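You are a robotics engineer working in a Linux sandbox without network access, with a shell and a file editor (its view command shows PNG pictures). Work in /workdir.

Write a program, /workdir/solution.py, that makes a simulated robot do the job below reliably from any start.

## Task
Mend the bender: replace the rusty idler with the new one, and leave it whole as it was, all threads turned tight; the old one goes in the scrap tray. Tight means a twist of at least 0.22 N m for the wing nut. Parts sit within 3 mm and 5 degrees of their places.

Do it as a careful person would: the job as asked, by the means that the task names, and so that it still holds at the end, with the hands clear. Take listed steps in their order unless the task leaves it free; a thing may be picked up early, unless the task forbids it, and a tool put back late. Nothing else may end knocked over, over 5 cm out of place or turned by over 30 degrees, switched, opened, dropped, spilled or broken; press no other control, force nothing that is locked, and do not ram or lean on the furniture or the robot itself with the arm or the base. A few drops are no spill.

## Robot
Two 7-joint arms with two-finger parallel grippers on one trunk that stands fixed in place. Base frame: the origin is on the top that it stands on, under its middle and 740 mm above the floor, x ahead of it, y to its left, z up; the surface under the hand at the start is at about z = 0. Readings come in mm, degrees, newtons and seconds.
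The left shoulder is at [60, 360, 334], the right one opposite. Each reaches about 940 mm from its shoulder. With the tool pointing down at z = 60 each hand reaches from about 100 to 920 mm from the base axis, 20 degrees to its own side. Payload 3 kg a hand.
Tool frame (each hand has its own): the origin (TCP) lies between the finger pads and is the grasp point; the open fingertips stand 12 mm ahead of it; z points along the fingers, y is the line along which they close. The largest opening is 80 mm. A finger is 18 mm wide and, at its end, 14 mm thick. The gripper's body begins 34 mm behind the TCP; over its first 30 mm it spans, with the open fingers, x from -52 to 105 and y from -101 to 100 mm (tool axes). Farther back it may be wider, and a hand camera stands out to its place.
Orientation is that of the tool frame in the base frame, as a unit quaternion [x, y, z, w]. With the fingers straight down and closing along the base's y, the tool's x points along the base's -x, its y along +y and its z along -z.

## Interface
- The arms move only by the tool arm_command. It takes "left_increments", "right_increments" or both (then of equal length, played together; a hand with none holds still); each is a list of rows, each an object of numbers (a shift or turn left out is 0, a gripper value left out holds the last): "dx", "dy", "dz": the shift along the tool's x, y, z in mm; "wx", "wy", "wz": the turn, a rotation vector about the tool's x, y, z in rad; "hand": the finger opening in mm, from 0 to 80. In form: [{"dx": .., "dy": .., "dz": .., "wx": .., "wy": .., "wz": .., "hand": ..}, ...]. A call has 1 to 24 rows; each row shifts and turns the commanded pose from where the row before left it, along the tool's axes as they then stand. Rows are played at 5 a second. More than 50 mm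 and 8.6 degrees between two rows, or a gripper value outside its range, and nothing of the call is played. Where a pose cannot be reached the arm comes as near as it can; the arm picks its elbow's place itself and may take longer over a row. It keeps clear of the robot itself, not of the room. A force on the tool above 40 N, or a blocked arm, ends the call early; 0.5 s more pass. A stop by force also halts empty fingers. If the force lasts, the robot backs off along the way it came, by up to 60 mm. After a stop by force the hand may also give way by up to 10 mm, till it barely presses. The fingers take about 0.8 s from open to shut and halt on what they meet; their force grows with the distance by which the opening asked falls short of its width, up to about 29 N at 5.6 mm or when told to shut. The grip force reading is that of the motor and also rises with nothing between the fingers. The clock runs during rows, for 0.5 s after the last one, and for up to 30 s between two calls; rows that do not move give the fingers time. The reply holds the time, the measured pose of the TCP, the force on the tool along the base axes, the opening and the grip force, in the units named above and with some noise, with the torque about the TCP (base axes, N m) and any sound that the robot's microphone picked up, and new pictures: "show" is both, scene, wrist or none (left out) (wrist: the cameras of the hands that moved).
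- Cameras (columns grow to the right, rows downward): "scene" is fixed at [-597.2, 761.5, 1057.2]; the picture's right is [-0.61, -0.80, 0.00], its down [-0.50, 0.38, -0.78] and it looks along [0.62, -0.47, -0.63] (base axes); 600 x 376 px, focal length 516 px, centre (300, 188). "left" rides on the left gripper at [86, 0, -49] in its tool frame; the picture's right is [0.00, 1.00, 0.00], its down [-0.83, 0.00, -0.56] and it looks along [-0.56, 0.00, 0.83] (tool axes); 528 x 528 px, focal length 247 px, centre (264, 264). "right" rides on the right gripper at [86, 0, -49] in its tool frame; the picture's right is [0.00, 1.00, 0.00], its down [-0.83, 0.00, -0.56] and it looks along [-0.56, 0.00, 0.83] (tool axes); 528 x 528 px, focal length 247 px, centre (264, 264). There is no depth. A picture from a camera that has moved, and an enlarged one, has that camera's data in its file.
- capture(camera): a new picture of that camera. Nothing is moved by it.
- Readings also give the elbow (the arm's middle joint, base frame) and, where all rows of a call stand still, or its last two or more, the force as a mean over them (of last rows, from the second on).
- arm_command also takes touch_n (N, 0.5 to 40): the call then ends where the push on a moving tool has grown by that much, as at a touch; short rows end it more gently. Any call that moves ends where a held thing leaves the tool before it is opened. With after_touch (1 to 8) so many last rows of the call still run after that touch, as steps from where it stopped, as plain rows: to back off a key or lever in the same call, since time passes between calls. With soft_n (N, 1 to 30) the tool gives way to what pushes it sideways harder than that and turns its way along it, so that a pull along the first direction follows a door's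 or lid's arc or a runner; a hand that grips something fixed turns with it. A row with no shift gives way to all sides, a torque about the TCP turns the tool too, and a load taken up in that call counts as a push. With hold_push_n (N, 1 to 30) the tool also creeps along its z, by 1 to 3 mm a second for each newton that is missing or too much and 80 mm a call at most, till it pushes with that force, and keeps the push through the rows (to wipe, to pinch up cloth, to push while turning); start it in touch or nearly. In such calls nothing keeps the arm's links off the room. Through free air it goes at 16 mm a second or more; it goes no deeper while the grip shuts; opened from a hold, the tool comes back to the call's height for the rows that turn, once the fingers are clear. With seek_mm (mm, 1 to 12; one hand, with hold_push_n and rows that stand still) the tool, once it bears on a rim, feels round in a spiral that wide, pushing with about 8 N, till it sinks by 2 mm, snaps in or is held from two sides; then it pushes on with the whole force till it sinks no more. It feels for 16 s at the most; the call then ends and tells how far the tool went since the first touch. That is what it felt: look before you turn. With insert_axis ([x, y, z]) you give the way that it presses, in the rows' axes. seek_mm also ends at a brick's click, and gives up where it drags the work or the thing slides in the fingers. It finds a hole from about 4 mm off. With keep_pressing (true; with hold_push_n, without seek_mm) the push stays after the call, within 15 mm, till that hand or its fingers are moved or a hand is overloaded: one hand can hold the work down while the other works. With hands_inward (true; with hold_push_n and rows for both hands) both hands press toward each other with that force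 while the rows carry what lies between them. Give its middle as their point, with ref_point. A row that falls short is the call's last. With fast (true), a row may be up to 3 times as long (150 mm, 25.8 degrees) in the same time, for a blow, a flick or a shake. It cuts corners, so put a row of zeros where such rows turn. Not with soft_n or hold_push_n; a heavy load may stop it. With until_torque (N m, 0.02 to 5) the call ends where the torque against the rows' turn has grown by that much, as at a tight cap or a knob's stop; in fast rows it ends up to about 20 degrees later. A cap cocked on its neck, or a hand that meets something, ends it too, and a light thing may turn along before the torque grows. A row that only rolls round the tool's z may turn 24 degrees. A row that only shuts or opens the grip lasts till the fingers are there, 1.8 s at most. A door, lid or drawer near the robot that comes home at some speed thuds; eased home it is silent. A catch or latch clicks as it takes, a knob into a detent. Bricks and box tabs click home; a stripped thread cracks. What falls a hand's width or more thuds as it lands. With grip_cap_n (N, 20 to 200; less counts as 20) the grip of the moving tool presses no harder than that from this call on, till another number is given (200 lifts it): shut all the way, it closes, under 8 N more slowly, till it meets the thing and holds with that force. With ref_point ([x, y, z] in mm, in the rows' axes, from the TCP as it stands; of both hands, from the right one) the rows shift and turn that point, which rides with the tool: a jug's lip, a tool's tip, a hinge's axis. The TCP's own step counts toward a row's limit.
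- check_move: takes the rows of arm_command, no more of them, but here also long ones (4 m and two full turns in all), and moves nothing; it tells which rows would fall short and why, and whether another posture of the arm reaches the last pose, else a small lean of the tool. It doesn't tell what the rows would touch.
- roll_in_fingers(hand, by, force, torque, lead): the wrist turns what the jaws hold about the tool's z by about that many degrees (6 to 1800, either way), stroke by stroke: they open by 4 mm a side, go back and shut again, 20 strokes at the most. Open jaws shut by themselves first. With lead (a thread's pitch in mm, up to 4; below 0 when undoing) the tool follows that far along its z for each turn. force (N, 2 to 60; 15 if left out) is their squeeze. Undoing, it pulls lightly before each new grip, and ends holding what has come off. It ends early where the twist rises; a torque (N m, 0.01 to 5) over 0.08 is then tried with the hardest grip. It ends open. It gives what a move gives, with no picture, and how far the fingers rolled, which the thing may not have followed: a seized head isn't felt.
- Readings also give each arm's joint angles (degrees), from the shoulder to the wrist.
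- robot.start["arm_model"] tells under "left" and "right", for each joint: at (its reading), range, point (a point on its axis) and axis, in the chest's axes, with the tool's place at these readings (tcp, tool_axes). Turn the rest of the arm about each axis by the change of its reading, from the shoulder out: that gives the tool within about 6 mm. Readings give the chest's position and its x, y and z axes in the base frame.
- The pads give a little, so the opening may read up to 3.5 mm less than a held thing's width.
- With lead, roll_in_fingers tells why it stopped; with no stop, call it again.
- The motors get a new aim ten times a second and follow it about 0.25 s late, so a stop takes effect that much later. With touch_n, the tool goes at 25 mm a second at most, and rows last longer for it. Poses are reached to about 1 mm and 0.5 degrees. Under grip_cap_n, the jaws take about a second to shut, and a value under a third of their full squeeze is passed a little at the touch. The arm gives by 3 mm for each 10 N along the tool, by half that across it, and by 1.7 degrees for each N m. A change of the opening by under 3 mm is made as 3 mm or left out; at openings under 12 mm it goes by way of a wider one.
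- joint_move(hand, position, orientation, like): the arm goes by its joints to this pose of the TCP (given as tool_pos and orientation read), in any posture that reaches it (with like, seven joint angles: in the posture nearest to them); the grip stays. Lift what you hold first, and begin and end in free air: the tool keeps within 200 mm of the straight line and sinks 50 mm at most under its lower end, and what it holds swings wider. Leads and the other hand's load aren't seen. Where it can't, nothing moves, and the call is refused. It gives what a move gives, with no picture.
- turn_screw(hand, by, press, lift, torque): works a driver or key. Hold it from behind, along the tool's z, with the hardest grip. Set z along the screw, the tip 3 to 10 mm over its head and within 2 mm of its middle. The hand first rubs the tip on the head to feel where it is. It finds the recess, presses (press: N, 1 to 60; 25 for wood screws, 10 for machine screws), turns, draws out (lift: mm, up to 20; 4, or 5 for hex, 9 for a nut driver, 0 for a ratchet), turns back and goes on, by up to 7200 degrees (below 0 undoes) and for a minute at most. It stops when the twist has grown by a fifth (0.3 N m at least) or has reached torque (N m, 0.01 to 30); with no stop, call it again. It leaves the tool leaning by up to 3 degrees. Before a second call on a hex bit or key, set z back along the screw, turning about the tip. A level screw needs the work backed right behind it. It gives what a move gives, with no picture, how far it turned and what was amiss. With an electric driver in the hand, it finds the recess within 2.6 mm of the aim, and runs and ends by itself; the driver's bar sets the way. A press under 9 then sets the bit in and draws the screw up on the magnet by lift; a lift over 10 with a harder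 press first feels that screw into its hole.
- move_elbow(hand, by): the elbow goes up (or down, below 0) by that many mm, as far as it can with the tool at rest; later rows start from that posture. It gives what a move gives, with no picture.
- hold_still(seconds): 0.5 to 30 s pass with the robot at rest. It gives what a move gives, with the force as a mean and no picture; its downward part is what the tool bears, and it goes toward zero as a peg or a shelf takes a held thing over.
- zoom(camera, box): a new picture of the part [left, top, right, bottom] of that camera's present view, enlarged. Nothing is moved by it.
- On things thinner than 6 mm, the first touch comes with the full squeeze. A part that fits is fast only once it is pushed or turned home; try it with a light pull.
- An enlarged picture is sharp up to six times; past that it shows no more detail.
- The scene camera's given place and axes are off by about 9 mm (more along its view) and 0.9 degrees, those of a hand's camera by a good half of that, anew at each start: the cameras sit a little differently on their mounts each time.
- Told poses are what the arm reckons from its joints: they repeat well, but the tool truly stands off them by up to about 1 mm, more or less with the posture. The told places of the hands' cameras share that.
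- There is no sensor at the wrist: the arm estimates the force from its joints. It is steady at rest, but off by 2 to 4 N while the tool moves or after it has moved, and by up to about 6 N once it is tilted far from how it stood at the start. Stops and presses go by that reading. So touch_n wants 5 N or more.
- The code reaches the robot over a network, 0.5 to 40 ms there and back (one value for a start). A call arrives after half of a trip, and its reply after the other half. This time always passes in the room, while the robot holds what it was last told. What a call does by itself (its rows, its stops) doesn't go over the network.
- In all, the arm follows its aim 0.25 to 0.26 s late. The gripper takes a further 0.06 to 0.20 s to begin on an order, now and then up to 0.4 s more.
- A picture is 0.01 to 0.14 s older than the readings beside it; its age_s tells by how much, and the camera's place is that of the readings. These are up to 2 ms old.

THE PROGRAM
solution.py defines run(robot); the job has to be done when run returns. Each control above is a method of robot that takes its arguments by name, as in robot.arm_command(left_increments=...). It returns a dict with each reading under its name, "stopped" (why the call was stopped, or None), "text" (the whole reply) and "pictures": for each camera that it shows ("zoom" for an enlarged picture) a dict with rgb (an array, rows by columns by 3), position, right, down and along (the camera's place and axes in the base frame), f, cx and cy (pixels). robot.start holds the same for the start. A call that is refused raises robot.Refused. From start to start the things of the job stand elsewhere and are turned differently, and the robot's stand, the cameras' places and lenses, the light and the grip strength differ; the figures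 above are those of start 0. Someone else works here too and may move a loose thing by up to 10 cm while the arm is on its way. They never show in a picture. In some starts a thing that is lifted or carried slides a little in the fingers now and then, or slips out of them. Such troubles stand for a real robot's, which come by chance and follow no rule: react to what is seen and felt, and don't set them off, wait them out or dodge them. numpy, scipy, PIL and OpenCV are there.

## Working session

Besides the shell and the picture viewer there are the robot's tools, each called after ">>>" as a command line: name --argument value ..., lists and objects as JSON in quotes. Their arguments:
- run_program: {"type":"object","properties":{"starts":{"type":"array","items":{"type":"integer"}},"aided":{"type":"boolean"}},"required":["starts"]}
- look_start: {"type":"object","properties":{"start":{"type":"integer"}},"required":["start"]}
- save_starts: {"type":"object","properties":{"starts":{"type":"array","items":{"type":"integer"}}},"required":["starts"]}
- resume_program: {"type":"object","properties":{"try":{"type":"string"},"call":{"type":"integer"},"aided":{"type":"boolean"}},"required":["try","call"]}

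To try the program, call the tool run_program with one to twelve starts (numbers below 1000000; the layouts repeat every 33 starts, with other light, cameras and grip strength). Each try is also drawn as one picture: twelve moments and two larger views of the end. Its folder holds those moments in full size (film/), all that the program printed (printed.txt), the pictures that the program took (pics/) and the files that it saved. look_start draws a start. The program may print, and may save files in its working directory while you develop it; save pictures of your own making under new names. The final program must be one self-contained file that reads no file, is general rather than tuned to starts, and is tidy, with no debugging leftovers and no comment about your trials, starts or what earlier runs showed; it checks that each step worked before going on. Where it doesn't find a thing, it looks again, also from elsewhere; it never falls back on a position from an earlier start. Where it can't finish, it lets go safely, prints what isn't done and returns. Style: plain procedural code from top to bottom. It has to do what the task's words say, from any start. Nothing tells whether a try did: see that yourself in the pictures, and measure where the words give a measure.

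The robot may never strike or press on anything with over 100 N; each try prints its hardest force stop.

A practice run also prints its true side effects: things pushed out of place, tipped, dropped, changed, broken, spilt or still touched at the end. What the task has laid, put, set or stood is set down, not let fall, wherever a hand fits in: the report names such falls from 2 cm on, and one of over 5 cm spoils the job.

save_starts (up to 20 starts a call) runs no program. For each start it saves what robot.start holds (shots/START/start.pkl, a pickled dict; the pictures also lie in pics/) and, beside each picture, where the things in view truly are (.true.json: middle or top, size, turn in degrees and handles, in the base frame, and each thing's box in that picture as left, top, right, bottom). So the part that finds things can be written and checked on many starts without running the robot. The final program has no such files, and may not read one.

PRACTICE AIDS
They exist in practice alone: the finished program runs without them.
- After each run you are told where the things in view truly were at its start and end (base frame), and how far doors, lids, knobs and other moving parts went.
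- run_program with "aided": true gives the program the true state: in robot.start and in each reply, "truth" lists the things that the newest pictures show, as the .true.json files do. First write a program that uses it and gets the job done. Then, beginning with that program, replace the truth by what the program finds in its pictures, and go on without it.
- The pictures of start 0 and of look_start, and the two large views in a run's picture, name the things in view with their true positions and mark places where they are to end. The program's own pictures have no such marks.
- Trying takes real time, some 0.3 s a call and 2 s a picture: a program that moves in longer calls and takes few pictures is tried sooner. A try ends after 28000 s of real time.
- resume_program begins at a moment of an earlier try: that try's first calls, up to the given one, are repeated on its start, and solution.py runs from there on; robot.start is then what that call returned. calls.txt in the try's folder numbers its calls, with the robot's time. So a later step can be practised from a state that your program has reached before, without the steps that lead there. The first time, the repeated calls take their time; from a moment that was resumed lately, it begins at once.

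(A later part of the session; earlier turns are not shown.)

```bash
cd /workdir && cat src/10_head.py src/20_motion.py
```

```text
"""Replace the rusty idler of the ring bender with the new one.

A pose of a hand is [x, y, z, yaw, tilt] of its pinch point, which lies a little ahead of the TCP.
At yaw 0 the hand's camera is on the -x side; a positive tilt raises the camera.
A place of a thing is [x, y, z, yaw, roll, lean]: where the foot of its axis is, the height it rests at,
and its turns about the upright, its own x and its own y. Units: mm, degrees, N.
"""
import re
from functools import cache
from itertools import islice, product, repeat

import cv2
import numpy as np
from scipy.ndimage import distance_transform_edt
from scipy.optimize import least_squares
from scipy.spatial import ConvexHull
from scipy.spatial.transform import Rotation

PINCH = 7.0
SHOULDERS = {"left": np.array([60.0, 360.0]), "right": np.array([60.0, -360.0])}
THREAD_PITCH = 1.25
LEAFLET_SLOPE = 0.57
PLAIN_TILTS = (0, 10, -10, 20, -20)
REST_JOINTS = np.array([50, 8, 0, 108, 0, 64, -45])
ELBOW_SWIVEL = 37
OVERVIEWS = [(330, -120, 400, 0, 25), (330, 230, 400, 0, 25)]
SEARCH_SPOTS = [(300, -100), (200, 400), (50, 150), (300, 200), (400, -400), (50, -150)]
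HUBS = {"right": [(250, 120), (340, -60)], "left": [(400, 380)]}
TALL, UNSEEN_HEIGHT, CLUTTER_HEIGHT = 900, 300, 22
MAP_ORIGIN, MAP_CELL, MAP_SIZE = np.array([-250.0, -700.0]), 2.0, (500, 780)


def disc(x, y, radius):
    angles = np.linspace(0, 2 * np.pi, 32, endpoint=False)
    return np.c_[x + radius * np.cos(angles), y + radius * np.sin(angles)]


def rect(x0, y0, x1, y1):
    return np.array([[x0, y0], [x1, y0], [x1, y1], [x0, y1]], float)


def prism(outline, *heights):
    """The corners of an outline at each of the heights."""
    return np.vstack([np.c_[outline, np.full(len(outline), z)] for z in heights])


# Shapes as the corners of convex solids, round each thing's own axis.
WING = prism([(7, 2), (15.5, 6), (19.3, 14), (18, 21), (15.5, 23), (12.5, 22), (7, 11)], -2, 2)[:, [0, 2, 1]]
PAINTED = [prism(rect(-60, -125, 60, 125), 0, 12), *(prism(disc(0, y, 9), 12, 47) for y in (-92, 92))]
FITTINGS = [*(prism(disc(0, y, 4), 47, 64) for y in (-92, 92)), *(prism(disc(-14, y, 6), 12, 58) for y in (-42, 42)),
            *(prism(disc(x, y, 8), 12, 19) for x in (-48, 48) for y in (-113, 113)),
            prism(disc(16, 0, 20), 16, 46), prism(disc(16, 0, 7), 46, 90), prism(disc(16, 0, 3), 90, 102)]
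SHAPES = {
    "bender": PAINTED + FITTINGS,
    "idler": [prism(disc(0, 0, 20), 0, 30)],
    "plate": [prism(rect(-42.5, -108, 14.5, 108), 0, 6), prism(disc(0, 0, 14), 6, 20)],
    "nut": [prism(disc(0, 0, 8), 0, 11), WING, WING * [-1, 1, 1]],
    "crank": [prism(disc(0, 0, 13), 0, 24), prism(rect(0, -8, 89, 8), 12, 18),
              np.vstack([prism(disc(78, 0, 7), 18, 68), prism(disc(78, 0, 10.5), 28, 60)])],
    "cap": [prism(disc(0, 0, 11), 0, 12), prism(disc(0, 0, 13), 12, 19)],
    "tray": [prism(rect(-60, -80, 60, 80), 0, 4), *(prism(rect(-60, y, 60, y + 4), 0, 30) for y in (-80, 76)),
             *(prism(rect(x, -80, x + 4, 80), 0, 30) for x in (-60, 56))],
    "leaflet": [prism(rect(LEAFLET_SLOPE * z - 97, -half, 97, half), z, z + 15)
                for z in range(0, 265, 15) for half in [max(210, 165 + 0.3 * z)]],
}
# The pale parts of the robot that stand on the bench.
TRUNK = [prism(disc(0, 0, 52), 0, 70), prism(rect(-30, -26, 80, 26), 70, 122),
         *(solid for x, y in SHOULDERS.values() for solid in (prism(disc(x, y, 80), 0, 150), prism(rect(x - 155, y - 96, x + 10, y + 96), 0, 20)))]
# The mouths of holes: x, y, z, radius, and whether they open upward (1) or downward (-1).
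HOLES = {"idler": [(0, 0, 30, 6, 1), (0, 0, 0, 6, -1)], "nut": [(0, 0, 11, 4, 1), (0, 0, 0, 4, -1)], "cap": [(0, 0, 0, 3, -1)],
         "plate": [(0, 0, 20, 7, 1), *((x, side * y, 3, radius, 1) for x, y, radius in ((-16, 92, 4), (-30, 42, 6)) for side in (-1, 1))]}
ROUND = ("idler", "cap")
BORES = {"idler": 6, "nut": 4}
# The rolls and leans at which a part comes to rest on a flat top, the upright one first.
RESTS = {"cap": [(0, 0), (81, 0), (180, 0)], "idler": [(0, 0), (89, 0)], "nut": [(0, 0), (89, 0), (119, 0)],
         "crank": [(0, 8), (89, 0), (-89, 0)], "plate": [(0, 0)]}
COLOURS = {"bender": "teal", "plate": "teal", "idler": "steel", "rusty idler": "rust", "nut": "steel", "crank": "black",
           "cap": "red", "tray": "warm", "leaflet": "print"}
GREYS = ("steel", "black")
SHRINK = 1 / 3
# The spacing of the points at which a thing's outline is compared with a picture.
GRAINS = {"bender": 3, "plate": 1.5, "idler": 1.4, "nut": 0.8, "crank": 1.4, "cap": 1, "tray": 3, "leaflet": 5}
# How each part is held: height of the pinch over its foot, opening before the grip, width in the grip,
# straight lift that frees it, and the hand's yaws against the part's own (None for a round part).
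HOLDS = {
    "cap": dict(height=7, opening=54, width=24.4, lift=25, turns=(None,)),
    "crank": dict(height=10, opening=54, width=25.9, lift=45, turns=(0,)),
    "nut": dict(height=12, opening=52, width=15.8, lift=20, turns=(-15, 0, 15)),
    "plate": dict(height=17, opening=50, width=26.7, lift=65, turns=(90, 270)),
    "idler": dict(height=15, opening=60, width=39.8, lift=55, turns=(None,)),
}
# Changes to these holds for a part that stands awkwardly. The pinch may stop short of the part's axis,
# or lie aside of it, so that the fingers draw the part over as they shut.
SPARE_HOLDS = {
    "cap": [dict(opening=36), dict(opening=36, height=12)],
    "crank": [dict(opening=38), dict(opening=38, height=17)],
    "nut": [dict(opening=28), dict(opening=50, height=17, width=38.4, turns=(90,))],
    "plate": [dict(opening=38, turns=range(0, 360, 30))],
    "idler": [dict(opening=50 + 2 * abs(aside), height=height, short=short, aside=aside)
              for short, aside in ((0, 0), (7, 0), (7, -14), (7, 14), (11.5, 0)) for height in (15, 20, 24)],
}
# How far over its seat a part may lie on its pins, and a gap short of any at which it would hang there.
HANGS = {"cap": (5,), "crank": (0, 23), "nut": (8, 4, 0), "plate": (0, 14), "idler": (0,)}
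SEATED_GAPS = {"cap": 8, "crank": 12, "plate": 6, "idler": 9}
# The slope from which a part that is let go settles on its foot, and where one that has fallen over can be pinched.
SETTLES = {"cap": 36, "crank": 20, "nut": 35, "idler": 36, "plate": 45}
PINCH_POINTS = {"cap": [(0, 0, 10)], "crank": [(78, 0, 45), (0, 0, 12)], "nut": [(0, 0, 12)], "idler": [(0, 0, 15)],
                "plate": [(0, 0, 17), (-14, 60, 3), (-14, -60, 3)]}
# The hand and wrist as boxes in the tool's axes: x from, x to, half width in y, z from, z to.
HAND_BOXES = [(-20, 20, 102, -70, -34), (-28, 28, 102, -112, -70), (-52, -27, 16, -85, -47),
              (70, 106, 13, -86, -52), (28, 70, 13, -100, -70), (-38, 38, 95, -142, -107),
              (-46, 46, 20, -165, -104), (-52, 52, 22, -290, -165), (-22, 22, 52, -290, -165),
              (-40, 40, 40, -290, -165)]

state = {}
places = {}
seats = {}


class Setback(Exception):
    """A step did not work out; the message tells which."""


# ---------------------------------------------------------------- moving a hand

def wrap(angle, period=360):
    return (angle + period / 2) % period - period / 2


def turned(points, yaw):
    """Points in the plane, turned about the origin."""
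    c, s = np.cos(np.radians(yaw)), np.sin(np.radians(yaw))
    return np.asarray(points, float) @ np.array([[c, s], [-s, c]])


def tool_axes(pose):
    return Rotation.from_euler("ZY", [pose[3], 180 + pose[4]], degrees=True).as_matrix()


def shifted(pose, x=0, y=0, z=0, yaw=0):
    """A pose or a place, moved and turned about the upright."""
    return np.r_[pose[:4] + np.array([x, y, z, yaw]), pose[4:]]


def reading(hand, name):
    return np.array(state["reply"][f"{hand}_{name}"], float)


def tool_frame(hand):
    return reading(hand, "tool_pos"), Rotation.from_quat(reading(hand, "orientation")).as_matrix()


def here(hand):
    """The measured pose; its yaw counts on through whole turns, as the wrist does."""
    tcp, axes = tool_frame(hand)
    yaw = np.degrees(np.arctan2(-axes[0, 1], axes[1, 1]))
    state["yaw"][hand] += wrap(yaw - state["yaw"][hand])
    return np.r_[tcp + PINCH * axes[:, 2], state["yaw"][hand], np.degrees(np.arctan2(axes[2, 0], -axes[2, 2]))]


def subdivide(start, way, mm, degrees):
    poses = []
    for goal in way:
        change = goal - start
        count = max(1, np.linalg.norm(change[:3]) / mm, np.linalg.norm(change[3:]) / degrees)
        poses += list(np.linspace(start, goal, int(np.ceil(count)) + 1)[1:])
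        start = goal
    return poses


def rows_through(frame, poses):
    """Increments that lead from a tool frame through the poses."""
    tcp, axes = frame
    rows = []
    for pose in poses:
        next_axes = tool_axes(pose)
        next_tcp = pose[:3] - PINCH * next_axes[:, 2]
        step = np.r_[axes.T @ (next_tcp - tcp), Rotation.from_matrix(axes.T @ next_axes).as_rotvec()]
        rows.append(dict(zip(("dx", "dy", "dz", "wx", "wy", "wz"), step.tolist())))
        tcp, axes = next_tcp, next_axes
    return rows


def play(hand, rows, **options):
    """Play the rows, less than half a turn a call; returns why they were stopped, or None."""
    count = int(2.95 / max(0.134, *(abs(row.get("wz", 0)) for row in rows)))
    for first in range(0, len(rows), count):
        state["reply"] = state["robot"].arm_command(**{f"{hand}_increments": rows[first:first + count]}, **options)
        state["last sound"] = [state["last sound"], *re.findall(r"heard: (.*)", state["reply"]["text"])][-1]
        here(hand)
        if state["reply"]["stopped"]:
            return state["reply"]["stopped"]
    return None


def move(hand, *way, mm=40, degrees=7.8, **options):
    """Go through the poses, after levelling a hand that hangs askew."""
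    (tcp, axes), start = tool_frame(hand), here(hand)
    askew = Rotation.from_matrix(axes.T @ tool_axes(start)).as_rotvec()
    count = int(np.linalg.norm(askew) / 0.05)
    rows = [dict(zip(("wx", "wy", "wz"), (askew / max(count, 1)).tolist()))] * count
    rows += rows_through((tcp, tool_axes(start) if count else axes), subdivide(start, way, mm, degrees))
    return play(hand, rows, **options)


def shut(hand):
    play(hand, [{"hand": 0}])
    return float(reading(hand, "width"))


def spread(hand, opening):
    """Open the fingers; the small step after it lets an arm that was strained settle."""
    play(hand, [{"hand": opening}, {"dz": -0.2}])


def first_short(hand, poses):
    """Index of the first of these poses that the arm would not reach, or None."""
    text = state["robot"].check_move(**{f"{hand}_increments": rows_through(tool_frame(hand), poses)})["text"]
    if "every row" not in text: log('      chk', poses[-1], text[29:110])
    return None if "every row" in text else int(re.search(r"row (\d+)", text).group(1)) - 1


def follow(hand, way):
    """Go along a way through free air and make sure of having arrived."""
    stopped = move(hand, *way)
    for _ in range(2):
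        error = here(hand) - way[-1]
        if stopped or np.abs(error).max() > 20 or (np.abs(error[:3]).max() < 1.5 and np.abs(error[3:]).max() < 1):
            break
        stopped = move(hand, way[-1])
    check_held()
    if stopped or np.abs(here(hand) - way[-1]).max() > 4:
        raise Setback(f"the {hand} hand did not get through: {stopped or 'out of reach'}")


# ---------------------------------------------------------------- keeping clear of things

def kind_of(name):
    return name.split()[-1]


def placed(points, place):
    return np.c_[turned(points[:, :2], place[3]), points[:, 2]] + place[:3]


def map_points(heights):
    """The points of all cells of the map, at these heights."""
    flat = MAP_ORIGIN + MAP_CELL * np.moveaxis(np.indices(MAP_SIZE), 0, 2)
    return np.dstack([flat, np.broadcast_to(heights, MAP_SIZE)])


def frame_of(name, place):
    """Origin and axes of a thing at a place."""
    axes = Rotation.from_euler("ZXY", place[3:], degrees=True).as_matrix()
    return place[:3] - [0, 0, (np.vstack(SHAPES[kind_of(name)]) @ axes[2]).min()], axes


def solids_of(name, place):
    origin, axes = frame_of(name, place)
    return [origin + solid @ axes.T for solid in SHAPES[kind_of(name)]]


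def standing(name, x, y, z=0, yaw=0):
    """The place of a part that stands loose on a flat top."""
    return np.array([x, y, z, yaw, *RESTS[kind_of(name)][0]], float)


def is_upright(name):
    return not places[name][4] and places[name][5] in (0, RESTS[kind_of(name)][0][1])


def fills(kind, points):
    """Which of the points, in a thing's own axes, lie within it."""
    hulls = [np.unique(ConvexHull(solid).equations.round(5), axis=0) for solid in SHAPES[kind]]
    return np.any([np.all([points @ face[:3] + face[3] < 0.05 for face in hull], axis=0) for hull in hulls], axis=0)


@cache
def body_points(kind):
    """Points all through a part, in its own axes."""
    corners = np.vstack(SHAPES[kind])
    spans = [np.linspace(low, high, int((high - low) / 8) + 2) for low, high in zip(corners.min(axis=0), corners.max(axis=0))]
    grid = np.stack(np.meshgrid(*spans), -1).reshape(-1, 3)
    return np.vstack([corners, grid[fills(kind, grid)]])


def cells_of(outline):
    """The convex hull of points in the plane, in sixteenths of the map's cells."""
    return cv2.convexHull(np.round((outline - MAP_ORIGIN)[:, ::-1] / MAP_CELL * 16).astype(np.int32, order="C"))


def height_map(without=(), margin=4, kept=False, arm_bases=103):
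    """How high the bench and all that stands on it reach, each thing widened by a margin.

    With kept, the spots that are kept free for parts count as taken. arm_bases is the radius that the arms keep from these.
    """
    prisms = [(disc(0, 0, 50), 70), (rect(-250, -24, 26, 24), TALL), (rect(state["bench end"], -700, 750, 860), TALL)]
    for x, y in SHOULDERS.values():
        prisms += [(rect(x - 155, y - 96, x + 10, y + 96), 20), (disc(x, y, arm_bases - margin / 2), 138),
                   (disc(x, y, 62 - margin), TALL)]
    for name, place in [*places.items(), *(state["kept"].items() if kept else ())]:
        if name not in without:
            prisms += [(solid[:, :2], solid[:, 2].max()) for solid in solids_of(name, place)]
    heights = np.full(MAP_SIZE, 0 if "leaflet" in places else UNSEEN_HEIGHT, np.float32)
    for outline, top in sorted(prisms, key=lambda pair: pair[1]):
        cv2.fillConvexPoly(heights, cells_of(outline), float(top), shift=4)
    heights[state["clutter"] & (heights == 0) & ("clutter" not in without)] = CLUTTER_HEIGHT
    size = 2 * int(margin / MAP_CELL) + 1
    return cv2.dilate(heights, cv2.getStructuringElement(cv2.MORPH_ELLIPSE, (size, size)))


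def height_at(heights, points):
    cells = np.round((points[..., :2] - MAP_ORIGIN) / MAP_CELL).astype(int)
    return heights[cells[..., 0].clip(0, MAP_SIZE[0] - 1), cells[..., 1].clip(0, MAP_SIZE[1] - 1)]


def hand_points(opening):
    """Points on the hand's surface, from the pinch point, in the tool's axes."""
    boxes = [(x0, x1, -half, half, z0, z1) for x0, x1, half, z0, z1 in HAND_BOXES]
    for thickness, z0, z1 in ((14, -10, 12), (30, -34, -20)):
        inner, outer = opening / 2, opening / 2 + thickness
        boxes += [(-9, 9, inner, outer, z0, z1), (-9, 9, -outer, -inner, z0, z1)]
    points = []
    for box in boxes:
        spacing = 9 if box[5] > -100 else 25
        spans = [np.linspace(a, b, int(np.ceil((b - a) / spacing)) + 1) for a, b in zip(box[::2], box[1::2])]
        grid = np.stack(np.meshgrid(*spans), -1).reshape(-1, 3)
        points.append(grid[(grid[:, 2] == box[5]) | (grid[:, 0] == box[0]) | (grid[:, 0] == box[1])])
    return np.vstack(points) - [0, 0, PINCH]


def load_points(name, place, pose):
    """Points on a part at a place, as a hand at this pose holds it."""
    origin, axes = frame_of(name, place)
    return (origin + body_points(kind_of(name)) @ axes.T - pose[:3]) @ tool_axes(pose)


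def clearance(heights, points, poses):
    """The least gap between the points of a hand at these poses and what lies beneath them."""
    gaps = []
    for pose in poses:
        spots = pose[:3] + points @ tool_axes(pose).T
        gaps.append((spots[:, 2] - height_at(heights, spots)).min())
    return min(gaps)


def backed_off(pose, lift):
    """The two poses by which a hand leaves a spot: straight up, then, if it is empty, back along the tool."""
    if state["held"]:
        return [shifted(pose, z=lift if pose[2] > state["held"]["height"] + 14 else 16)] * 2
    raised = shifted(pose, z=lift)
    return [raised, shifted(raised, *(-max(95 - lift, 0) * tool_axes(pose)[:, 2]))]


def crossings(hand, goal):
    """Ways between two poses in free air that rise over all that lies between, the low and direct ones first.

    A part is carried as low as it can be. The roundabout ways lead over a hub, where the hand turns upright.
    """
    start, (heights, points) = here(hand), load_and_hand()
    for end in (start, goal):
        points = points[height_at(heights, end[:3] + points @ tool_axes(end).T) < TALL]
    for level, hub in product((0, 190, 330), (None, (start[:2] + goal[:2]) / 2, *HUBS[hand])):
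        corners = [] if hub is None else [np.r_[hub, max(start[2], goal[2]), pose[3], 0] for pose in (start, goal)]
        stride = max(1, len(subdivide(start, [*corners, goal], 30, 15)) / 16)
        way = np.array([start, *subdivide(start, [*corners, goal], 30 * stride, 15 * stride)])
        floors = [max(pose[2] + 12 - clearance(heights, points, [pose]) for pose in [first, *subdivide(first, [last], 12, 6)])
                  for first, last in zip(way, way[1:])]
        way[1:-1, 2] *= not state["held"]
        way[:, 2] = np.max([way[:, 2], [level, *floors], [*floors, level], [level] * len(way)], axis=0)
        if max(floors) < 430:
            yield [*way, goal]


def load_and_hand(margin=10):
    """The height map, with the low things that are not known by name, and the points that count in crossing it."""
    grip, clutter = state["held"], CLUTTER_HEIGHT * (state["room"] < margin + 6)
    heights = np.maximum(height_map(without=[grip["name"]] if grip else [], margin=margin), clutter)
    return heights, np.vstack([hand_points(80), *([grip["load"]] if grip else [])])


def way_to(hand, goal, then=()):
    """A way that the arm can go to a pose in free air, from which the poses of `then` are in reach; or None."""
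    short_at_goal = 0
    for way in crossings(hand, goal):
        poses = subdivide(here(hand), [*way, *then], 400, 50)
        short = first_short(hand, poses) if len(poses) <= 24 else 0
        if short is None:
            return way
        short_at_goal += short >= len(poses) - len(then) - 1
        if short_at_goal == 4:
            break
    return None


def travel(hand, goal, then=()):
    way = way_to(hand, goal, then)
    if way:
        follow(hand, way)
    return bool(way)


def frame_at(hand, joints):
    """Place and axes of the tool at these joint angles."""
    model = state["robot"].start["arm_model"][hand]
    axes, offset = np.eye(3), np.zeros(3)
    for angle, angle_at, point, axis in zip(joints, model["at"], np.array(model["point"]), np.array(model["axis"])):
        turn = Rotation.from_rotvec(axis / np.linalg.norm(axis) * np.radians(angle - angle_at)).as_matrix()
        offset, axes = offset + axes @ (point - turn @ point), axes @ turn
    return axes @ model["tcp"] + offset + state["robot"].start["chest position"], axes @ np.array(model["tool_axes"]).T


def upright(hand, joints):
    """These joint angles with the wrist set so that the hand points straight down, and the hand's pose there."""
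    wrist = least_squares(lambda angles: frame_at(hand, [*joints[:4], *angles, joints[6]])[1][:2, 2], joints[4:6]).x
    joints = [float(angle) for angle in (*joints[:4], *wrist, joints[6])]
    tcp, axes = frame_at(hand, joints)
    yaw = np.degrees(np.arctan2(-axes[0, 1], axes[1, 1]))
    return joints, np.r_[tcp - [0, 0, PINCH], easy_yaw(hand, tcp) + wrap(yaw - easy_yaw(hand, tcp)), 0]


def move_joints(hand, frame, joints):
    """Go by the joints to a tool frame, in the posture nearest to these angles. True unless it is refused."""
    try:
        state["reply"] = state["robot"].joint_move(hand=hand, position=frame[0].tolist(), like=np.array(joints).tolist(),
                                                   orientation=Rotation.from_matrix(frame[1]).as_quat().tolist())
    except state["robot"].Refused:
        log('posture refused', np.array(joints), __import__('sys').exc_info()[1])
        return False
    check_held()
    return True


def take_posture(hand, joints, margin=24):
    """Change the arm's posture, at one go or else in stages, if the hand stays clear on the way. True if done."""
    (heights, points), stages = load_and_hand(margin), np.linspace(reading(hand, "joint angles"), joints, 16)[1:]
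    for tcp, axes in (frame_at(hand, stage) for stage in stages):
        spots = tcp + points @ axes.T
        if (spots[:, 2] - height_at(heights, spots)).min() < margin / 2:
            log('posture unsafe', hand, np.array(joints))
            return False
    done = move_joints(hand, frame_at(hand, joints), joints)
    for stage in () if done else stages[2::3]:
        stage[1] = np.copysign(max(abs(stage[1]), 7), stage[1])
        done = move_joints(hand, frame_at(hand, stage), stage)
    state["yaw"][hand] = easy_yaw(hand, reading(hand, "tool_pos"))
    rep(hand, 'posture')
    return done


def swing_elbow(swivel):
    """Swing the right elbow, step by step with the hand at rest, until the third joint is near this angle."""
    frame = tool_frame("right")
    for _ in range(12):
        joints = reading("right", "joint angles")
        nudged = np.array([np.r_[tcp, 200 * axes.ravel()] for tcp, axes in
                           (frame_at("right", angles) for angles in (joints, *(joints + 0.01 * np.eye(7))))])
        slack, error = np.linalg.svd((nudged[1:] - nudged[0]).T)[2][-1], swivel - joints[2]
        if abs(error) < 6 or abs(slack[2]) < 0.15:
            return
        step = slack * np.clip(error / slack[2], -22, 22)
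        if not move_joints("right", frame, joints + step) or abs(swivel - reading("right", "joint angles")[2]) > abs(error) - 1:
            return
        rep('right', ' swing')


def unfold():
    """Lift the right hand by shoulder and elbow alone, for when its wrist can go no farther."""
    joints = reading("right", "joint angles")
    joints[4:6] = np.clip(joints[4:6], [-155, -27], 155)
    options = [joints + [0, lean, 0, fold, 0, 0, 0] for lean in range(-45, 46, 15) for fold in (0, -20, -40)]
    options.sort(key=lambda option: np.linalg.norm((frame_at("right", option)[0] - [330, 0, 380]) * [1, 0.3, 2]))
    return any(take_posture("right", option, margin=4) for option in options[:10])


def untwist():
    """Over many moves the right arm winds itself up: ease its wrist and raise its elbow, or else unwind it at its rest."""
    if reading("right", "joint angles")[5] < -15:
        travel("right", here("right") * [1, 1, 1, 1, 0])
    if abs(reading("right", "joint angles")[2]) > (45 if state["held"] else 20):
        swing_elbow(0)
    (rest, pose), joints = upright("right", REST_JOINTS), reading("right", "joint angles")
    if (abs(joints[2]) > 85 or abs(joints[4]) > 110) and (travel("right", pose) or unfold()):
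        rep('right', 'untwist')
        turn, lean = reading("right", "joint angles")[:2]
        if abs(turn - rest[0]) > 40:
            take_posture("right", upright("right", [turn, np.copysign(rest[1], lean), REST_JOINTS[0] - turn, *rest[3:]])[0])
        take_posture("right", rest)


def stand_aside(spot):
    """Park the left arm upright and outward, with the slim side of its shoulder to the spot."""
    towards = min(bearing("left", spot), 25)
    joints, pose = upright("left", [-towards, 12 if towards < -44 else -12, towards - 46, 118, 0, 66, 0])
    if np.abs(reading("left", "joint angles") - joints).max() > 16:
        if not travel("left", pose):
            raise Setback("the left arm cannot be put out of the way")
        take_posture("left", joints, margin=10)
```

```bash
cd /workdir && cat src/40_handle.py
```

```text
# ---------------------------------------------------------------- choosing grips and spots

def bearing(hand, spot):
    """Direction of a spot from a hand's shoulder."""
    return np.degrees(np.arctan2(*(spot[:2] - SHOULDERS[hand])[::-1]))


def easy_yaw(hand, spot):
    """The yaw at which the last joint stands in the middle of its range."""
    return bearing(hand, spot) + (45 if hand == "right" else -45)


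def can_wind(hand, spot, yaw, tilt):
    """Whether the wrist can give a hand this yaw; tilted, it can be wound farther clockwise."""
    return (-200 if tilt > 25 and hand == "right" else -150) <= yaw - easy_yaw(hand, spot) <= 150


def arm_span(hand, pose):
    """Distance from the shoulder to the wrist."""
    return np.linalg.norm(pose[:3] - 217 * tool_axes(pose)[:, 2] - np.r_[SHOULDERS[hand], 334])


def grips_for(name, hand, tilts, changes=({},)):
    """Grips on an upright part: its hold, with each of the changes to it, at each tilt and turn of the hand."""
    holds = [{"name": name, "hand": hand, "short": 0, "aside": 0, **HOLDS[kind_of(name)], **change} for change in changes]
    return [dict(hold, tilt=tilt, turn=turn) for hold in holds for tilt in tilts for turn in hold["turns"]]


def pose_at(grip, place, yaw):
    """The pose of a grip on its part at a place."""
    origin, axes = frame_of(grip["name"], place)
    pose = np.r_[origin + grip["height"] * axes[:, 2], yaw, grip["tilt"] + place[5]]
    return shifted(pose, *turned([grip["short"] * np.sign(grip["tilt"]), grip["aside"]], yaw))


def has_failed(pose, within=10):
    """Whether a pose like this one, with its yaw within so many degrees, has given trouble in this step."""
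    return any(np.all(np.abs(pose - other) < [20, 20, 20, within, 3]) for other in state["failed poses"])


def is_open(hand, pose, heights, points, lift):
    """Whether the hand has room at a pose and on its way out, and the pose has not given trouble before."""
    way = [pose, *backed_off(pose, lift)]
    return not has_failed(pose) and all(300 < arm_span(hand, stop) < 802 for stop in way) and clearance(heights, points, way) > 0


def poses_at(grip, place, heights):
    """Poses of a grip on its part at a place that clear all else, the easiest first."""
    middle = easy_yaw(grip["hand"], place)
    if grip["turn"] is None:
        yaws = middle + np.arange(-198, 151, 3)
    else:
        period = 180 if kind_of(grip["name"]) == "nut" else 360
        yaws = middle + wrap(place[3] + grip["turn"] - middle, period) + period * np.array([-1, 0, 1])
    points = hand_points(grip["opening"])
    rated = []
    for yaw in yaws:
        pose = pose_at(grip, place, yaw)
        if can_wind(grip["hand"], place, yaw, grip["tilt"]) and is_open(grip["hand"], pose, heights[0], points, grip["lift"]):
            roomy = [clearance(wider, points, [pose]) > 0 for wider in heights[1:]]
            rated.append((abs(yaw - middle) - 60 * sum(roomy) + 3 * max(325 - arm_span(grip["hand"], pose), 0), pose))
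    return [pose for _, pose in sorted(rated, key=lambda pair: pair[0])]


def height_maps(name):
    return [height_map(without=[name], margin=margin, arm_bases=100 if margin == 2 else 103) for margin in (2, 6, 14)]


def in_reach(hand, pose, lift):
    raised, hover = backed_off(pose, lift)
    return bool(way_to(hand, hover, then=[raised, pose]))


def free_spots(name):
    """Places on the bare bench for a part, the handiest for the right arm first."""
    taken, tight = (np.maximum(height_map(without=[name], margin=margin, kept=True), state["room"] < margin / 2) > 0
                    for margin in (12, 28))
    cramped = height_map(without=[name], margin=116) > 50
    yaws = {"plate": (0, 90, 180, 270), "crank": (0, 45, 90, -45)}.get(kind_of(name), (0,))
    rated = []
    for yaw in yaws:
        origin = standing(name, 0, 0, 0, yaw)
        footprint = placed(body_points(kind_of(name)), origin)
        for x, y in product(range(150, 511, 15), range(-510, 451, 15)):
            spot = shifted(origin, x, y)
            reach, finger_room = np.linalg.norm(spot[:2] - SHOULDERS["right"]), height_at(state["room"], spot)
            if 305 < reach < 760 and finger_room > 30 and y > state["bench side"] + 85 and not height_at(taken, spot[:3] + footprint).any():
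                crowding = sum(max(130 - np.linalg.norm(spot[:2] - place[:2]), 0)
                               for other, place in [*places.items(), *state["kept"].items()] if other != name and place[2] < 5)
                awkward = reach > 720 or finger_room < 48 or height_at(tight, spot[:3] + footprint).any()
                rated.append((np.linalg.norm(spot[:2] - places["bender"][:2] - [130, -150]) + 2 * max(340 - reach, 0)
                              + crowding + 150 * height_at(cramped, spot) + 1000 * awkward, spot))
    return [spot for _, spot in sorted(rated, key=lambda pair: pair[0])]


def put_poses(grip, targets, heights):
    """Pairs of a target and a pose for it; a nut may face any way there."""
    any_way = kind_of(grip["name"]) == "nut"
    for target in targets:
        for pose in poses_at(dict(grip, turn=None if any_way else grip["turn"], aside=0), target, heights)[:2]:
            yield (np.r_[target[:3], pose[3] - grip["turn"], 0, 0] if any_way else target), pose


def choose_grip(name, targets, grips):
    """The first of the grips that serves both where the part is and at one of the targets, the roomy ones first."""
    heights = height_maps(name)
    for tight, grip in product((False, True), grips):
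        sources = poses_at(grip, places[name], heights if tight else heights[1:])
        pose = next((pose for pose in sources[:12] if in_reach(grip["hand"], pose, grip["lift"])), None)
        if pose is None:
            continue
        goals = islice(put_poses(grip, targets, heights), 6)
        if not targets or any(in_reach(grip["hand"], goal, grip["lift"]) for _, goal in goals):
            return dict(grip, pose=pose)
    return None


# ---------------------------------------------------------------- taking and putting

def descend(hand, pose, force=8, mm=3):
    """Go gently down to a pose; returns how far above it the hand came to bear on something."""
    for _ in range(3):
        if not guarded(hand, pose, mm=mm, touch_n=force):
            break
        lowest = here(hand)[2]
        guarded(hand, shifted(here(hand), z=-1.5), mm=1)
        if here(hand)[2] > lowest - 0.7:
            break
    return here(hand)[2] - pose[2]


def guarded(hand, *way, **options):
    """A move with a part in the fingers: the part has to be there afterwards."""
    stopped = move(hand, *way, **options)
    check_held()
    return stopped


def check_held():
    """Make sure that the held part is in the fingers as it was taken. Low over its seat, they may have caught a pin instead."""
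    grip = state["held"]
    if grip and abs(reading(grip["hand"], "width") - grip["width"]) > 3:
        name, width, pose = grip["name"], shut(grip["hand"]), here(grip["hand"])
        at_pins = np.linalg.norm(pose[:2] - seats[name][:2]) < 15 and pose[2] < 112
        state["held"] = dict(grip, width=width) if width > 3 and not (at_pins and width < 15) else None
        state["astray"].add(name)
        state["failed poses"].clear()
        state["ruled out"].clear()
        places[name] = np.r_[pose[:2], 0, places[name][3:]]
        raise Setback(f"the {name} slipped {'in' if state['held'] else 'out of'} the fingers")


def approach(hand, pose, lift):
    """Go to the spot from which a pose is reached; a pose that gives trouble on the way is not tried again.

    A hand that is wound far clockwise and tilted has its wrist nearly straight; with the elbow leaning out it does not flip over.
    """
    raised, hover = backed_off(pose, lift)
    state["failed poses"].append(pose)
    arrived = travel(hand, hover, then=[raised, pose])
    state["failed poses"].pop()
    if arrived and hand == "right" and pose[3] < easy_yaw(hand, pose) - 150:
        swing_elbow(ELBOW_SWIVEL)
    return arrived


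def reach_down(hand, pose, lift):
    state["failed poses"].append(pose)
    follow(hand, [shifted(pose, z=lift)])
    stopped = move(hand, shifted(pose, z=10), touch_n=12) or move(hand, pose, touch_n=12)
    if stopped and here(hand)[2] > pose[2] + 4:
        raise Setback("the fingers met something on the way down")
    follow(hand, [shifted(here(hand), z=1) if stopped else pose])
    state["failed poses"].pop()


def take(grip):
    """Close the fingers on a part, after a last look at it if it stands loose."""
    name, hand, pose = grip["name"], grip["hand"], grip["pose"]
    if not approach(hand, pose, grip["lift"]):
        raise Setback(f"no way leads to the {name}")
    spread(hand, grip["opening"])
    if not is_seated(name) and is_upright(name):
        offset = pose[:2] - places[name][:2]
        turn = look_again(hand, name)[3]
        pose = np.r_[places[name][:2] + turned(offset, turn), pose[2], pose[3] + turn, pose[4]]
    reach_down(hand, pose, grip["lift"])
    width = shut(hand)
    if width < 3 or abs(width - (grip["width"] or width)) > 2:
        state["failed poses"] += [pose] * (width > 3)
        miss(name, f"the fingers did not close on the {name}")
    load = load_points(name, places[name], shifted(pose, *turned([0, -grip["aside"]], pose[3])))
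    state["held"] = dict(grip, width=width, load=load)
    state["parked"].discard(name)
    rep(hand, 'took ' + name)


def lift_out():
    grip = state["held"]
    hand = grip["hand"]
    raised, _ = backed_off(here(hand), grip["lift"])
    if guarded(hand, shifted(here(hand), z=14), mm=2) or guarded(hand, raised, mm=8):
        raise Setback(f"the {grip['name']} does not come free")
    rep(hand, ' lifted')


def carry_to(goals):
    """Carry the held part to just above the first of the (place, pose) pairs that a way leads to."""
    grip = state["held"]
    untwist()
    for place, pose in islice(goals, 12):
        if approach(grip["hand"], pose, grip["lift"]):
            return place, pose
    raise Setback(f"no way leads to a place for the {grip['name']}")


def goals_for(targets):
    return put_poses(state["held"], targets, height_maps(state["held"]["name"]))


def let_go(place):
    grip = state["held"]
    places[grip["name"]], state["held"] = place, None
    play(grip["hand"], [{"hand": grip["opening"]}])
    follow(grip["hand"], backed_off(here(grip["hand"]), grip["lift"]))


def set_down(goals):
    """Stand the held part on the bench or in the tray, at one of the (place, pose) pairs."""
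    hand, name = state["held"]["hand"], state["held"]["name"]
    place, pose = carry_to(goals)
    guarded(hand, shifted(pose, z=min(here(hand)[2] - pose[2], 18)), touch_n=12)
    gap = descend(hand, shifted(pose, z=-8), force=6, mm=1.5) - 8
    rep(hand, 'set %s gap %.1f' % (name, gap))
    if gap > 18:
        state["failed poses"].append(pose)
        raise Setback(f"something lies under the {name}")
    state["parked"].add(name)
    let_go(np.r_[place[:2] + here(hand)[:2] - pose[:2], place[2:]])


def seek(hand, push=10, radius=4):
    """Feel round for the pin under the held part."""
    down = tool_frame(hand)[1].T @ [0, 0, -1]
    play(hand, [{}] * 4, hold_push_n=push, seek_mm=radius, insert_axis=down.tolist())
    rep(hand, ' seek')
    check_held()


def wiggle(hand, swing):
    """Turn the held part to and fro, ever wider, until it sinks."""
    start = here(hand)
    for yaw in np.array([0.3, -0.3, 0.6, -0.6, 1, -1, 0]) * swing:
        for pose in subdivide(here(hand), [np.r_[here(hand)[:3], start[3] + yaw, start[4]]], 1, 8):
            guarded(hand, np.r_[here(hand)[:3], pose[3:]], degrees=min(swing / 3, 3))
            if here(hand)[2] < start[2] - 1.2:
                return


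def slide_on(seat):
    """Lower the held part over its pins to its seat; where it hangs, feel for them and wiggle it."""
    hand, kind = state["held"]["hand"], kind_of(state["held"]["name"])
    _, pose = carry_to(goals_for([seat]))
    swings = {"plate": [3, 6, 12], "crank": [12, 25, 48]}.get(kind, [])
    for attempt in range(7):
        gap = descend(hand, np.r_[here(hand)[:2] if attempt else pose[:2], pose[2] - 4, here(hand)[3:]]) - 4
        rep(hand, 'slide %s gap %.1f' % (kind, gap))
        if gap < SEATED_GAPS[kind]:
            return
        if attempt % 2 == 0 and swings:
            wiggle(hand, swings.pop(0))
            rep(hand, ' wiggled')
        else:
            seek(hand)
    raise Setback(f"the {state['held']['name']} does not go onto its seat")


def press_home():
    """Push the held cap down until it snaps."""
    for _ in range(12):
        guarded("right", shifted(here("right"), z=-2), mm=1)
        rep('right', ' press')
        if "snap" in state["last sound"]:
            return
        if state["reply"]["stopped"] or reading("right", "wrist_force")[2] > 38:
            break
    raise Setback("the cap does not snap on")


def loose_poses(name):
    """Poses that pinch a part in any attitude, each with the best few tilts at which to put it down.

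    First come those that leave it so nearly upright that it settles on its foot; the others leave it on its side.
    """
    kind, (origin, axes) = kind_of(name), frame_of(name, places[name])
    pointer = axes[:, 2] if abs(axes[2, 2]) < 0.9 else axes[:, 0]
    ends = np.arange(-30, 56, 5)
    ups = np.array([tool_axes([0, 0, 0, 0, end])[2] for end in ends])
    rated = []
    for (rank, point), turn in product(enumerate(PINCH_POINTS[kind]), range(0, 360, 15)):
        spot = origin + axes @ point
        off_easy = wrap(np.degrees(np.arctan2(pointer[1], pointer[0])) + turn - easy_yaw("right", spot) + 25) - 25
        for tilt in range(-35, 56, 15 if turn % 90 else 5):
            pose = np.r_[spot, easy_yaw("right", spot) + off_easy, tilt]
            if not can_wind("right", spot, *pose[3:]):
                continue
            rises = np.clip(ups @ (axes[:, 2] @ tool_axes(pose)), -1, 1)
            slopes = np.degrees(np.arccos(np.abs(rises) if kind == "idler" else rises))
            costs = np.where(slopes < SETTLES[kind], slopes, 60 + np.abs(slopes - 90) / 2) + 0.05 * np.abs(ends - tilt)
            cost = max(costs.min(), 12) + 0.1 * abs(tilt - 10) + 0.03 * abs(off_easy) + 8 * rank + 30 * bool(turn % 90)
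            rated.append((cost, pose, ends[costs.argsort()[:np.count_nonzero(costs < costs.min() + 25):2]]))
    return [entry[1:] for entry in sorted(rated, key=lambda entry: entry[0])]


def loose_grips(name):
    """Grips on a part in any attitude for which the hand has room, at last also among the clutter."""
    maps = [height_map(without=left_out, margin=2) for left_out in ([name], [name, "clutter"])]
    for heights, (pinch, ends) in product(maps, loose_poses(name)):
        for spare, raised in product((16, 8), (0, 3, 6)):
            pose = shifted(pinch, z=raised)
            x, y, z = load_points(name, places[name], pose).T
            opening = min(2 * np.abs(y[(np.abs(x) < 13) & (z < 8)]).max(initial=0) + spare, 81)
            fits = spare < opening <= 80 and z[np.abs(x) < 55].min() > -36
            if fits and is_open("right", pose, heights, hand_points(opening), 30):
                yield dict(name=name, hand="right", pose=pose, opening=opening, width=None, height=0, aside=0, lift=30, ends=ends)
                break


def loose_goals(tilts):
    """Roomy spots on the bare bench, with their poses at one of the tilts, for the held part however it is held."""
    grip = state["held"]
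    name, hand, points = grip["name"], grip["hand"], np.vstack([hand_points(grip["opening"]), grip["load"]])
    spots = free_spots(name)
    for tilt, margin in product(tilts, (50, 16, 6)):
        heights = np.maximum(height_map(without=[name], margin=margin), CLUTTER_HEIGHT * (state["room"] < margin))
        for spot, turn in product(spots[::len(spots) // 60 + 1], (0, -50, 50, -100, -140) if tilt > -10 else (100, 50, 140, -140)):
            pose = np.r_[spot[:3], easy_yaw(hand, spot) + turn, tilt]
            pose[2] = 1 - (points @ tool_axes(pose)[2]).min()
            if np.linalg.norm(spot[:2] - places[name][:2]) > 40 and is_open(hand, pose, heights, points, 16):
                yield spot, pose


def stand_up(name):
    """Take a part however it lies, tilt it towards its foot as far as the hand can, and put it down. False if no grip reaches it."""
    grip = next((grip for grip in islice(loose_grips(name), 40) if in_reach("right", grip["pose"], grip["lift"])), None)
    if grip:
        log('upend', name, grip["pose"], 'end', grip["ends"], 'opening %.0f' % grip["opening"])
        take(grip)
        lift_out()
        state["astray"].add(name)
        set_down(loose_goals(grip["ends"]))
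    return bool(grip)


# ---------------------------------------------------------------- the wing nuts

def nut_grip(name, tilt):
    return grips_for(name, "right", [tilt])[0]


def clear_yaws(name):
    """Stretches of yaw (tilt, low, high) in which the hand clears everything at a nut, the best first.

    A tilted hand may have its camera turned away from the shoulder; the wrist manages that best wound clockwise.
    In the last of them the hand passes the light leaflet with nothing to spare.
    """
    seat, points, stretches = seats[name], hand_points(HOLDS["nut"]["opening"]), []
    firm, whole = (height_map(without=left_out, margin=2) for left_out in ([name, "leaflet"], [name]))
    for give, (tilt, least, most) in product((0, 35), ((0, -140, 140), (16, -140, 140), (32, -224, 110))):
        heights, yaws = np.maximum(firm, whole - give), easy_yaw("right", seat) + np.arange(least, most + 1, 2)
        poses = [pose_at(nut_grip(name, tilt), seat, yaw) for yaw in yaws]
        clear = [clearance(heights, points, [pose]) > 0 and arm_span("right", pose) > 315 for pose in poses]
        edges = np.flatnonzero(np.diff(np.r_[0, clear, 0])).reshape(-1, 2)
        spans = [yaws[first:last] for first, last in edges if last - first > 25]
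        found = [(tilt, max(span[0], span.mean() - 84), min(span[-1], span.mean() + 84)) for span in spans]
        stretches += sorted(found, key=lambda stretch: stretch[1] - stretch[2])
    return stretches


def come_to_nut(grip, place, swing):
    """Bring the hand above a nut's place, at the high end of its swing; returns the pose there, or None."""
    pose = pose_at(grip, place, swing[2] - 6)
    untwist()
    return pose if not has_failed(pose, 3) and approach("right", pose, grip["lift"]) else None


def narrow_swing(name, yaw):
    """Give up an end of the hand's swing at a nut if the hand has just fallen short of it."""
    swing, short = state["swing"][name], yaw - here("right")[3]
    if abs(short) > 3:
        swing[2 if short > 0 else 1] -= np.sign(short) * min(abs(short) + 2, swing[2] - swing[1] - 46)


def stroke_to(name, yaw, **options):
    """Turn the held nut to a yaw of the hand, following its thread."""
    start, nut, swing = here("right"), places[name], state["swing"][name]
    rise = (yaw - start[3]) / 360 * THREAD_PITCH
    stopped = move("right", np.r_[start[:2], start[2] + rise, yaw, swing[0]], **options)
    reached = here("right")[3]
    nut[2:4] += (reached - start[3]) * np.array([THREAD_PITCH / 360, 1])
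    if not stopped:
        narrow_swing(name, yaw)
    rep('right', 'stroke %.0f %.1f' % (reached - start[3], nut[2]))
    return stopped


def next_hold(wings, start, end):
    """The yaw nearest to `start` at which the fingers can take the hub between the wings, or the wing tips."""
    for yaw in np.linspace(start, end, int(abs(end - start)) + 1)[:-10]:
        if not 20 < abs(wrap(wings - yaw, 180)) < 80:
            return yaw
    return start


def grasp_nut(name, start, end):
    """Swing the open hand back for a stroke from yaw `start` to `end`, and shut it. True if it has the hub.

    The width tells how the wings stand: pads that shut beside the hub push them to within 21 degrees.
    """
    nut, tilt = places[name], state["swing"][name][0]
    pose = pose_at(nut_grip(name, tilt), nut, next_hold(nut[3], start, end))
    pace = dict(degrees=7) if tilt > 20 else dict(degrees=12 if tilt else 20, fast=True)
    if move("right", shifted((here("right") + pose) / 2, z=2), pose, **pace):
        raise Setback(f"the hand met something at the {name}")
    narrow_swing(name, pose[3])
    pose[3] = here("right")[3]
    if np.abs(here("right") - pose).max() > 1:
        move("right", pose)
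    width = shut("right")
    if width < 12:
        miss(name, f"the {name} is not between the fingers")
    slant = wrap(nut[3] - here("right")[3], 180)
    expected = (0, 21) if width < 18 else (70, 90) if width > 35 else (21, 70)
    nut[2:4] += (np.copysign(np.clip(abs(slant), *expected), slant) - slant) * np.array([THREAD_PITCH / 360, 1])
    rep('right', '  grasp %.0f' % slant)
    return width < 18


def comes_off():
    """Pull lightly at the held nut: a free one follows, one on its thread does not."""
    start = here("right")
    move("right", shifted(start, z=4), mm=2)
    free = here("right")[2] - start[2] > 2.2 and reading("right", "width") > 12
    rep('right', '  pull %.1f' % (here("right")[2] - start[2]))
    if not free:
        move("right", shifted(here("right"), z=-4), mm=2)
    return free


def reach_nut(name):
    """Bring the open hand down round a nut on its stud, leaning as little as leaves it room to swing."""
    for (tilt, low, high), less in product(clear_yaws(name), (0, 6, 12)):
        grip, swing = nut_grip(name, tilt), [tilt, low, high - less]
        pose = come_to_nut(grip, places[name], swing)
        if pose is not None:
            state["swing"][name] = swing
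            log('range', np.array(swing))
            spread("right", grip["opening"])
            reach_down("right", pose, grip["lift"])
            return
    raise Setback(f"the hand has no room to turn the {name}")


def unscrew(name):
    """Undo a wing nut stroke by stroke, until it is free in the fingers."""
    swing, nut, seat = state["swing"][name], places[name], seats[name]
    for _ in range(90):
        by_hub = grasp_nut(name, swing[1], swing[2])
        stroke_to(name, swing[2])
        if by_hub and nut[2] > seat[2] + 6 and comes_off():
            grip, yaw = nut_grip(name, swing[0]), here("right")[3]
            state["held"] = dict(grip, turn=wrap(yaw - nut[3], 180), load=load_points(name, nut, pose_at(grip, nut, yaw)))
            return
        spread("right", HOLDS["nut"]["opening"])
        if nut[2] > seat[2] + 11:
            break
    raise Setback(f"the {name} does not come off")


def start_thread(name):
    """Set the held nut on its stud and turn it until the thread has caught it."""
    (tilt, low, _), tip, turn = state["swing"][name], shifted(seats[name], z=8), state["held"]["turn"]
    pose = come_to_nut(state["held"], tip, state["swing"][name])
    if pose is None:
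        raise Setback(f"no way leads to the stud of the {name}")
    for attempt in range(4):
        gap = descend("right", np.r_[here("right")[:2] if attempt else pose[:2], pose[2] - 4, pose[3:]], force=6, mm=1.5) - 4
        rep('right', 'nut on gap %.1f' % gap)
        if attempt:
            seek("right", push=8, radius=3)
        start = here("right")
        guarded("right", np.r_[start[:2], start[2] - 0.5, max(low, start[3] - 120), tilt])
        rep('right', ' turned')
        guarded("right", shifted(here("right"), z=1.5))
        if not comes_off():
            stroke = here("right")[3] - start[3]
            places[name] = np.r_[tip[:2], tip[2] - 0.5 + stroke / 360 * THREAD_PITCH, here("right")[3] - turn, 0, 0]
            state["held"] = None
            return
        guarded("right", np.r_[here("right")[:2], pose[2] + 6, pose[3:]])
    raise Setback(f"the {name} does not catch its thread")


def tighten(name):
    """Run a nut down its thread and twist it home; the twist is read as the drop in torque on letting go."""
    swing, nut, seat, hold = state["swing"][name], places[name], seats[name], HOLDS["nut"]
    wanted = 0.4
    for _ in range(90):
        spread("right", hold["opening"])
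        by_hub = grasp_nut(name, swing[2], swing[1])
        if nut[2] > seat[2] + 1.6 and not stroke_to(name, swing[1], until_torque=0.8):
            continue
        if stroke_to(name, swing[1], degrees=4, until_torque=0.4 if by_hub else 0.25):
            stroke_to(name, max(here("right")[3] - (8 if by_hub else 3), swing[1]), degrees=2)
        nut[2] = max(nut[2], seat[2])
        loaded = reading("right", "torque")[2]
        play("right", [{"hand": hold["opening"]}])
        twist = loaded - reading("right", "torque")[2]
        log('   twist %.2f' % twist, by_hub)
        if twist > wanted:
            if swing[0] > 20:
                move("right", np.r_[here("right")[:3] + [0, 0, 2], swing[2] - 6, swing[0]], degrees=7)
            follow("right", backed_off(here("right"), hold["lift"]))
            return
        if twist > 0.12:
            wanted = max(wanted - 0.04, 0.28)
            nut[3] = here("right")[3] + 25 if by_hub else nut[3]
    raise Setback(f"the {name} does not come tight")
```

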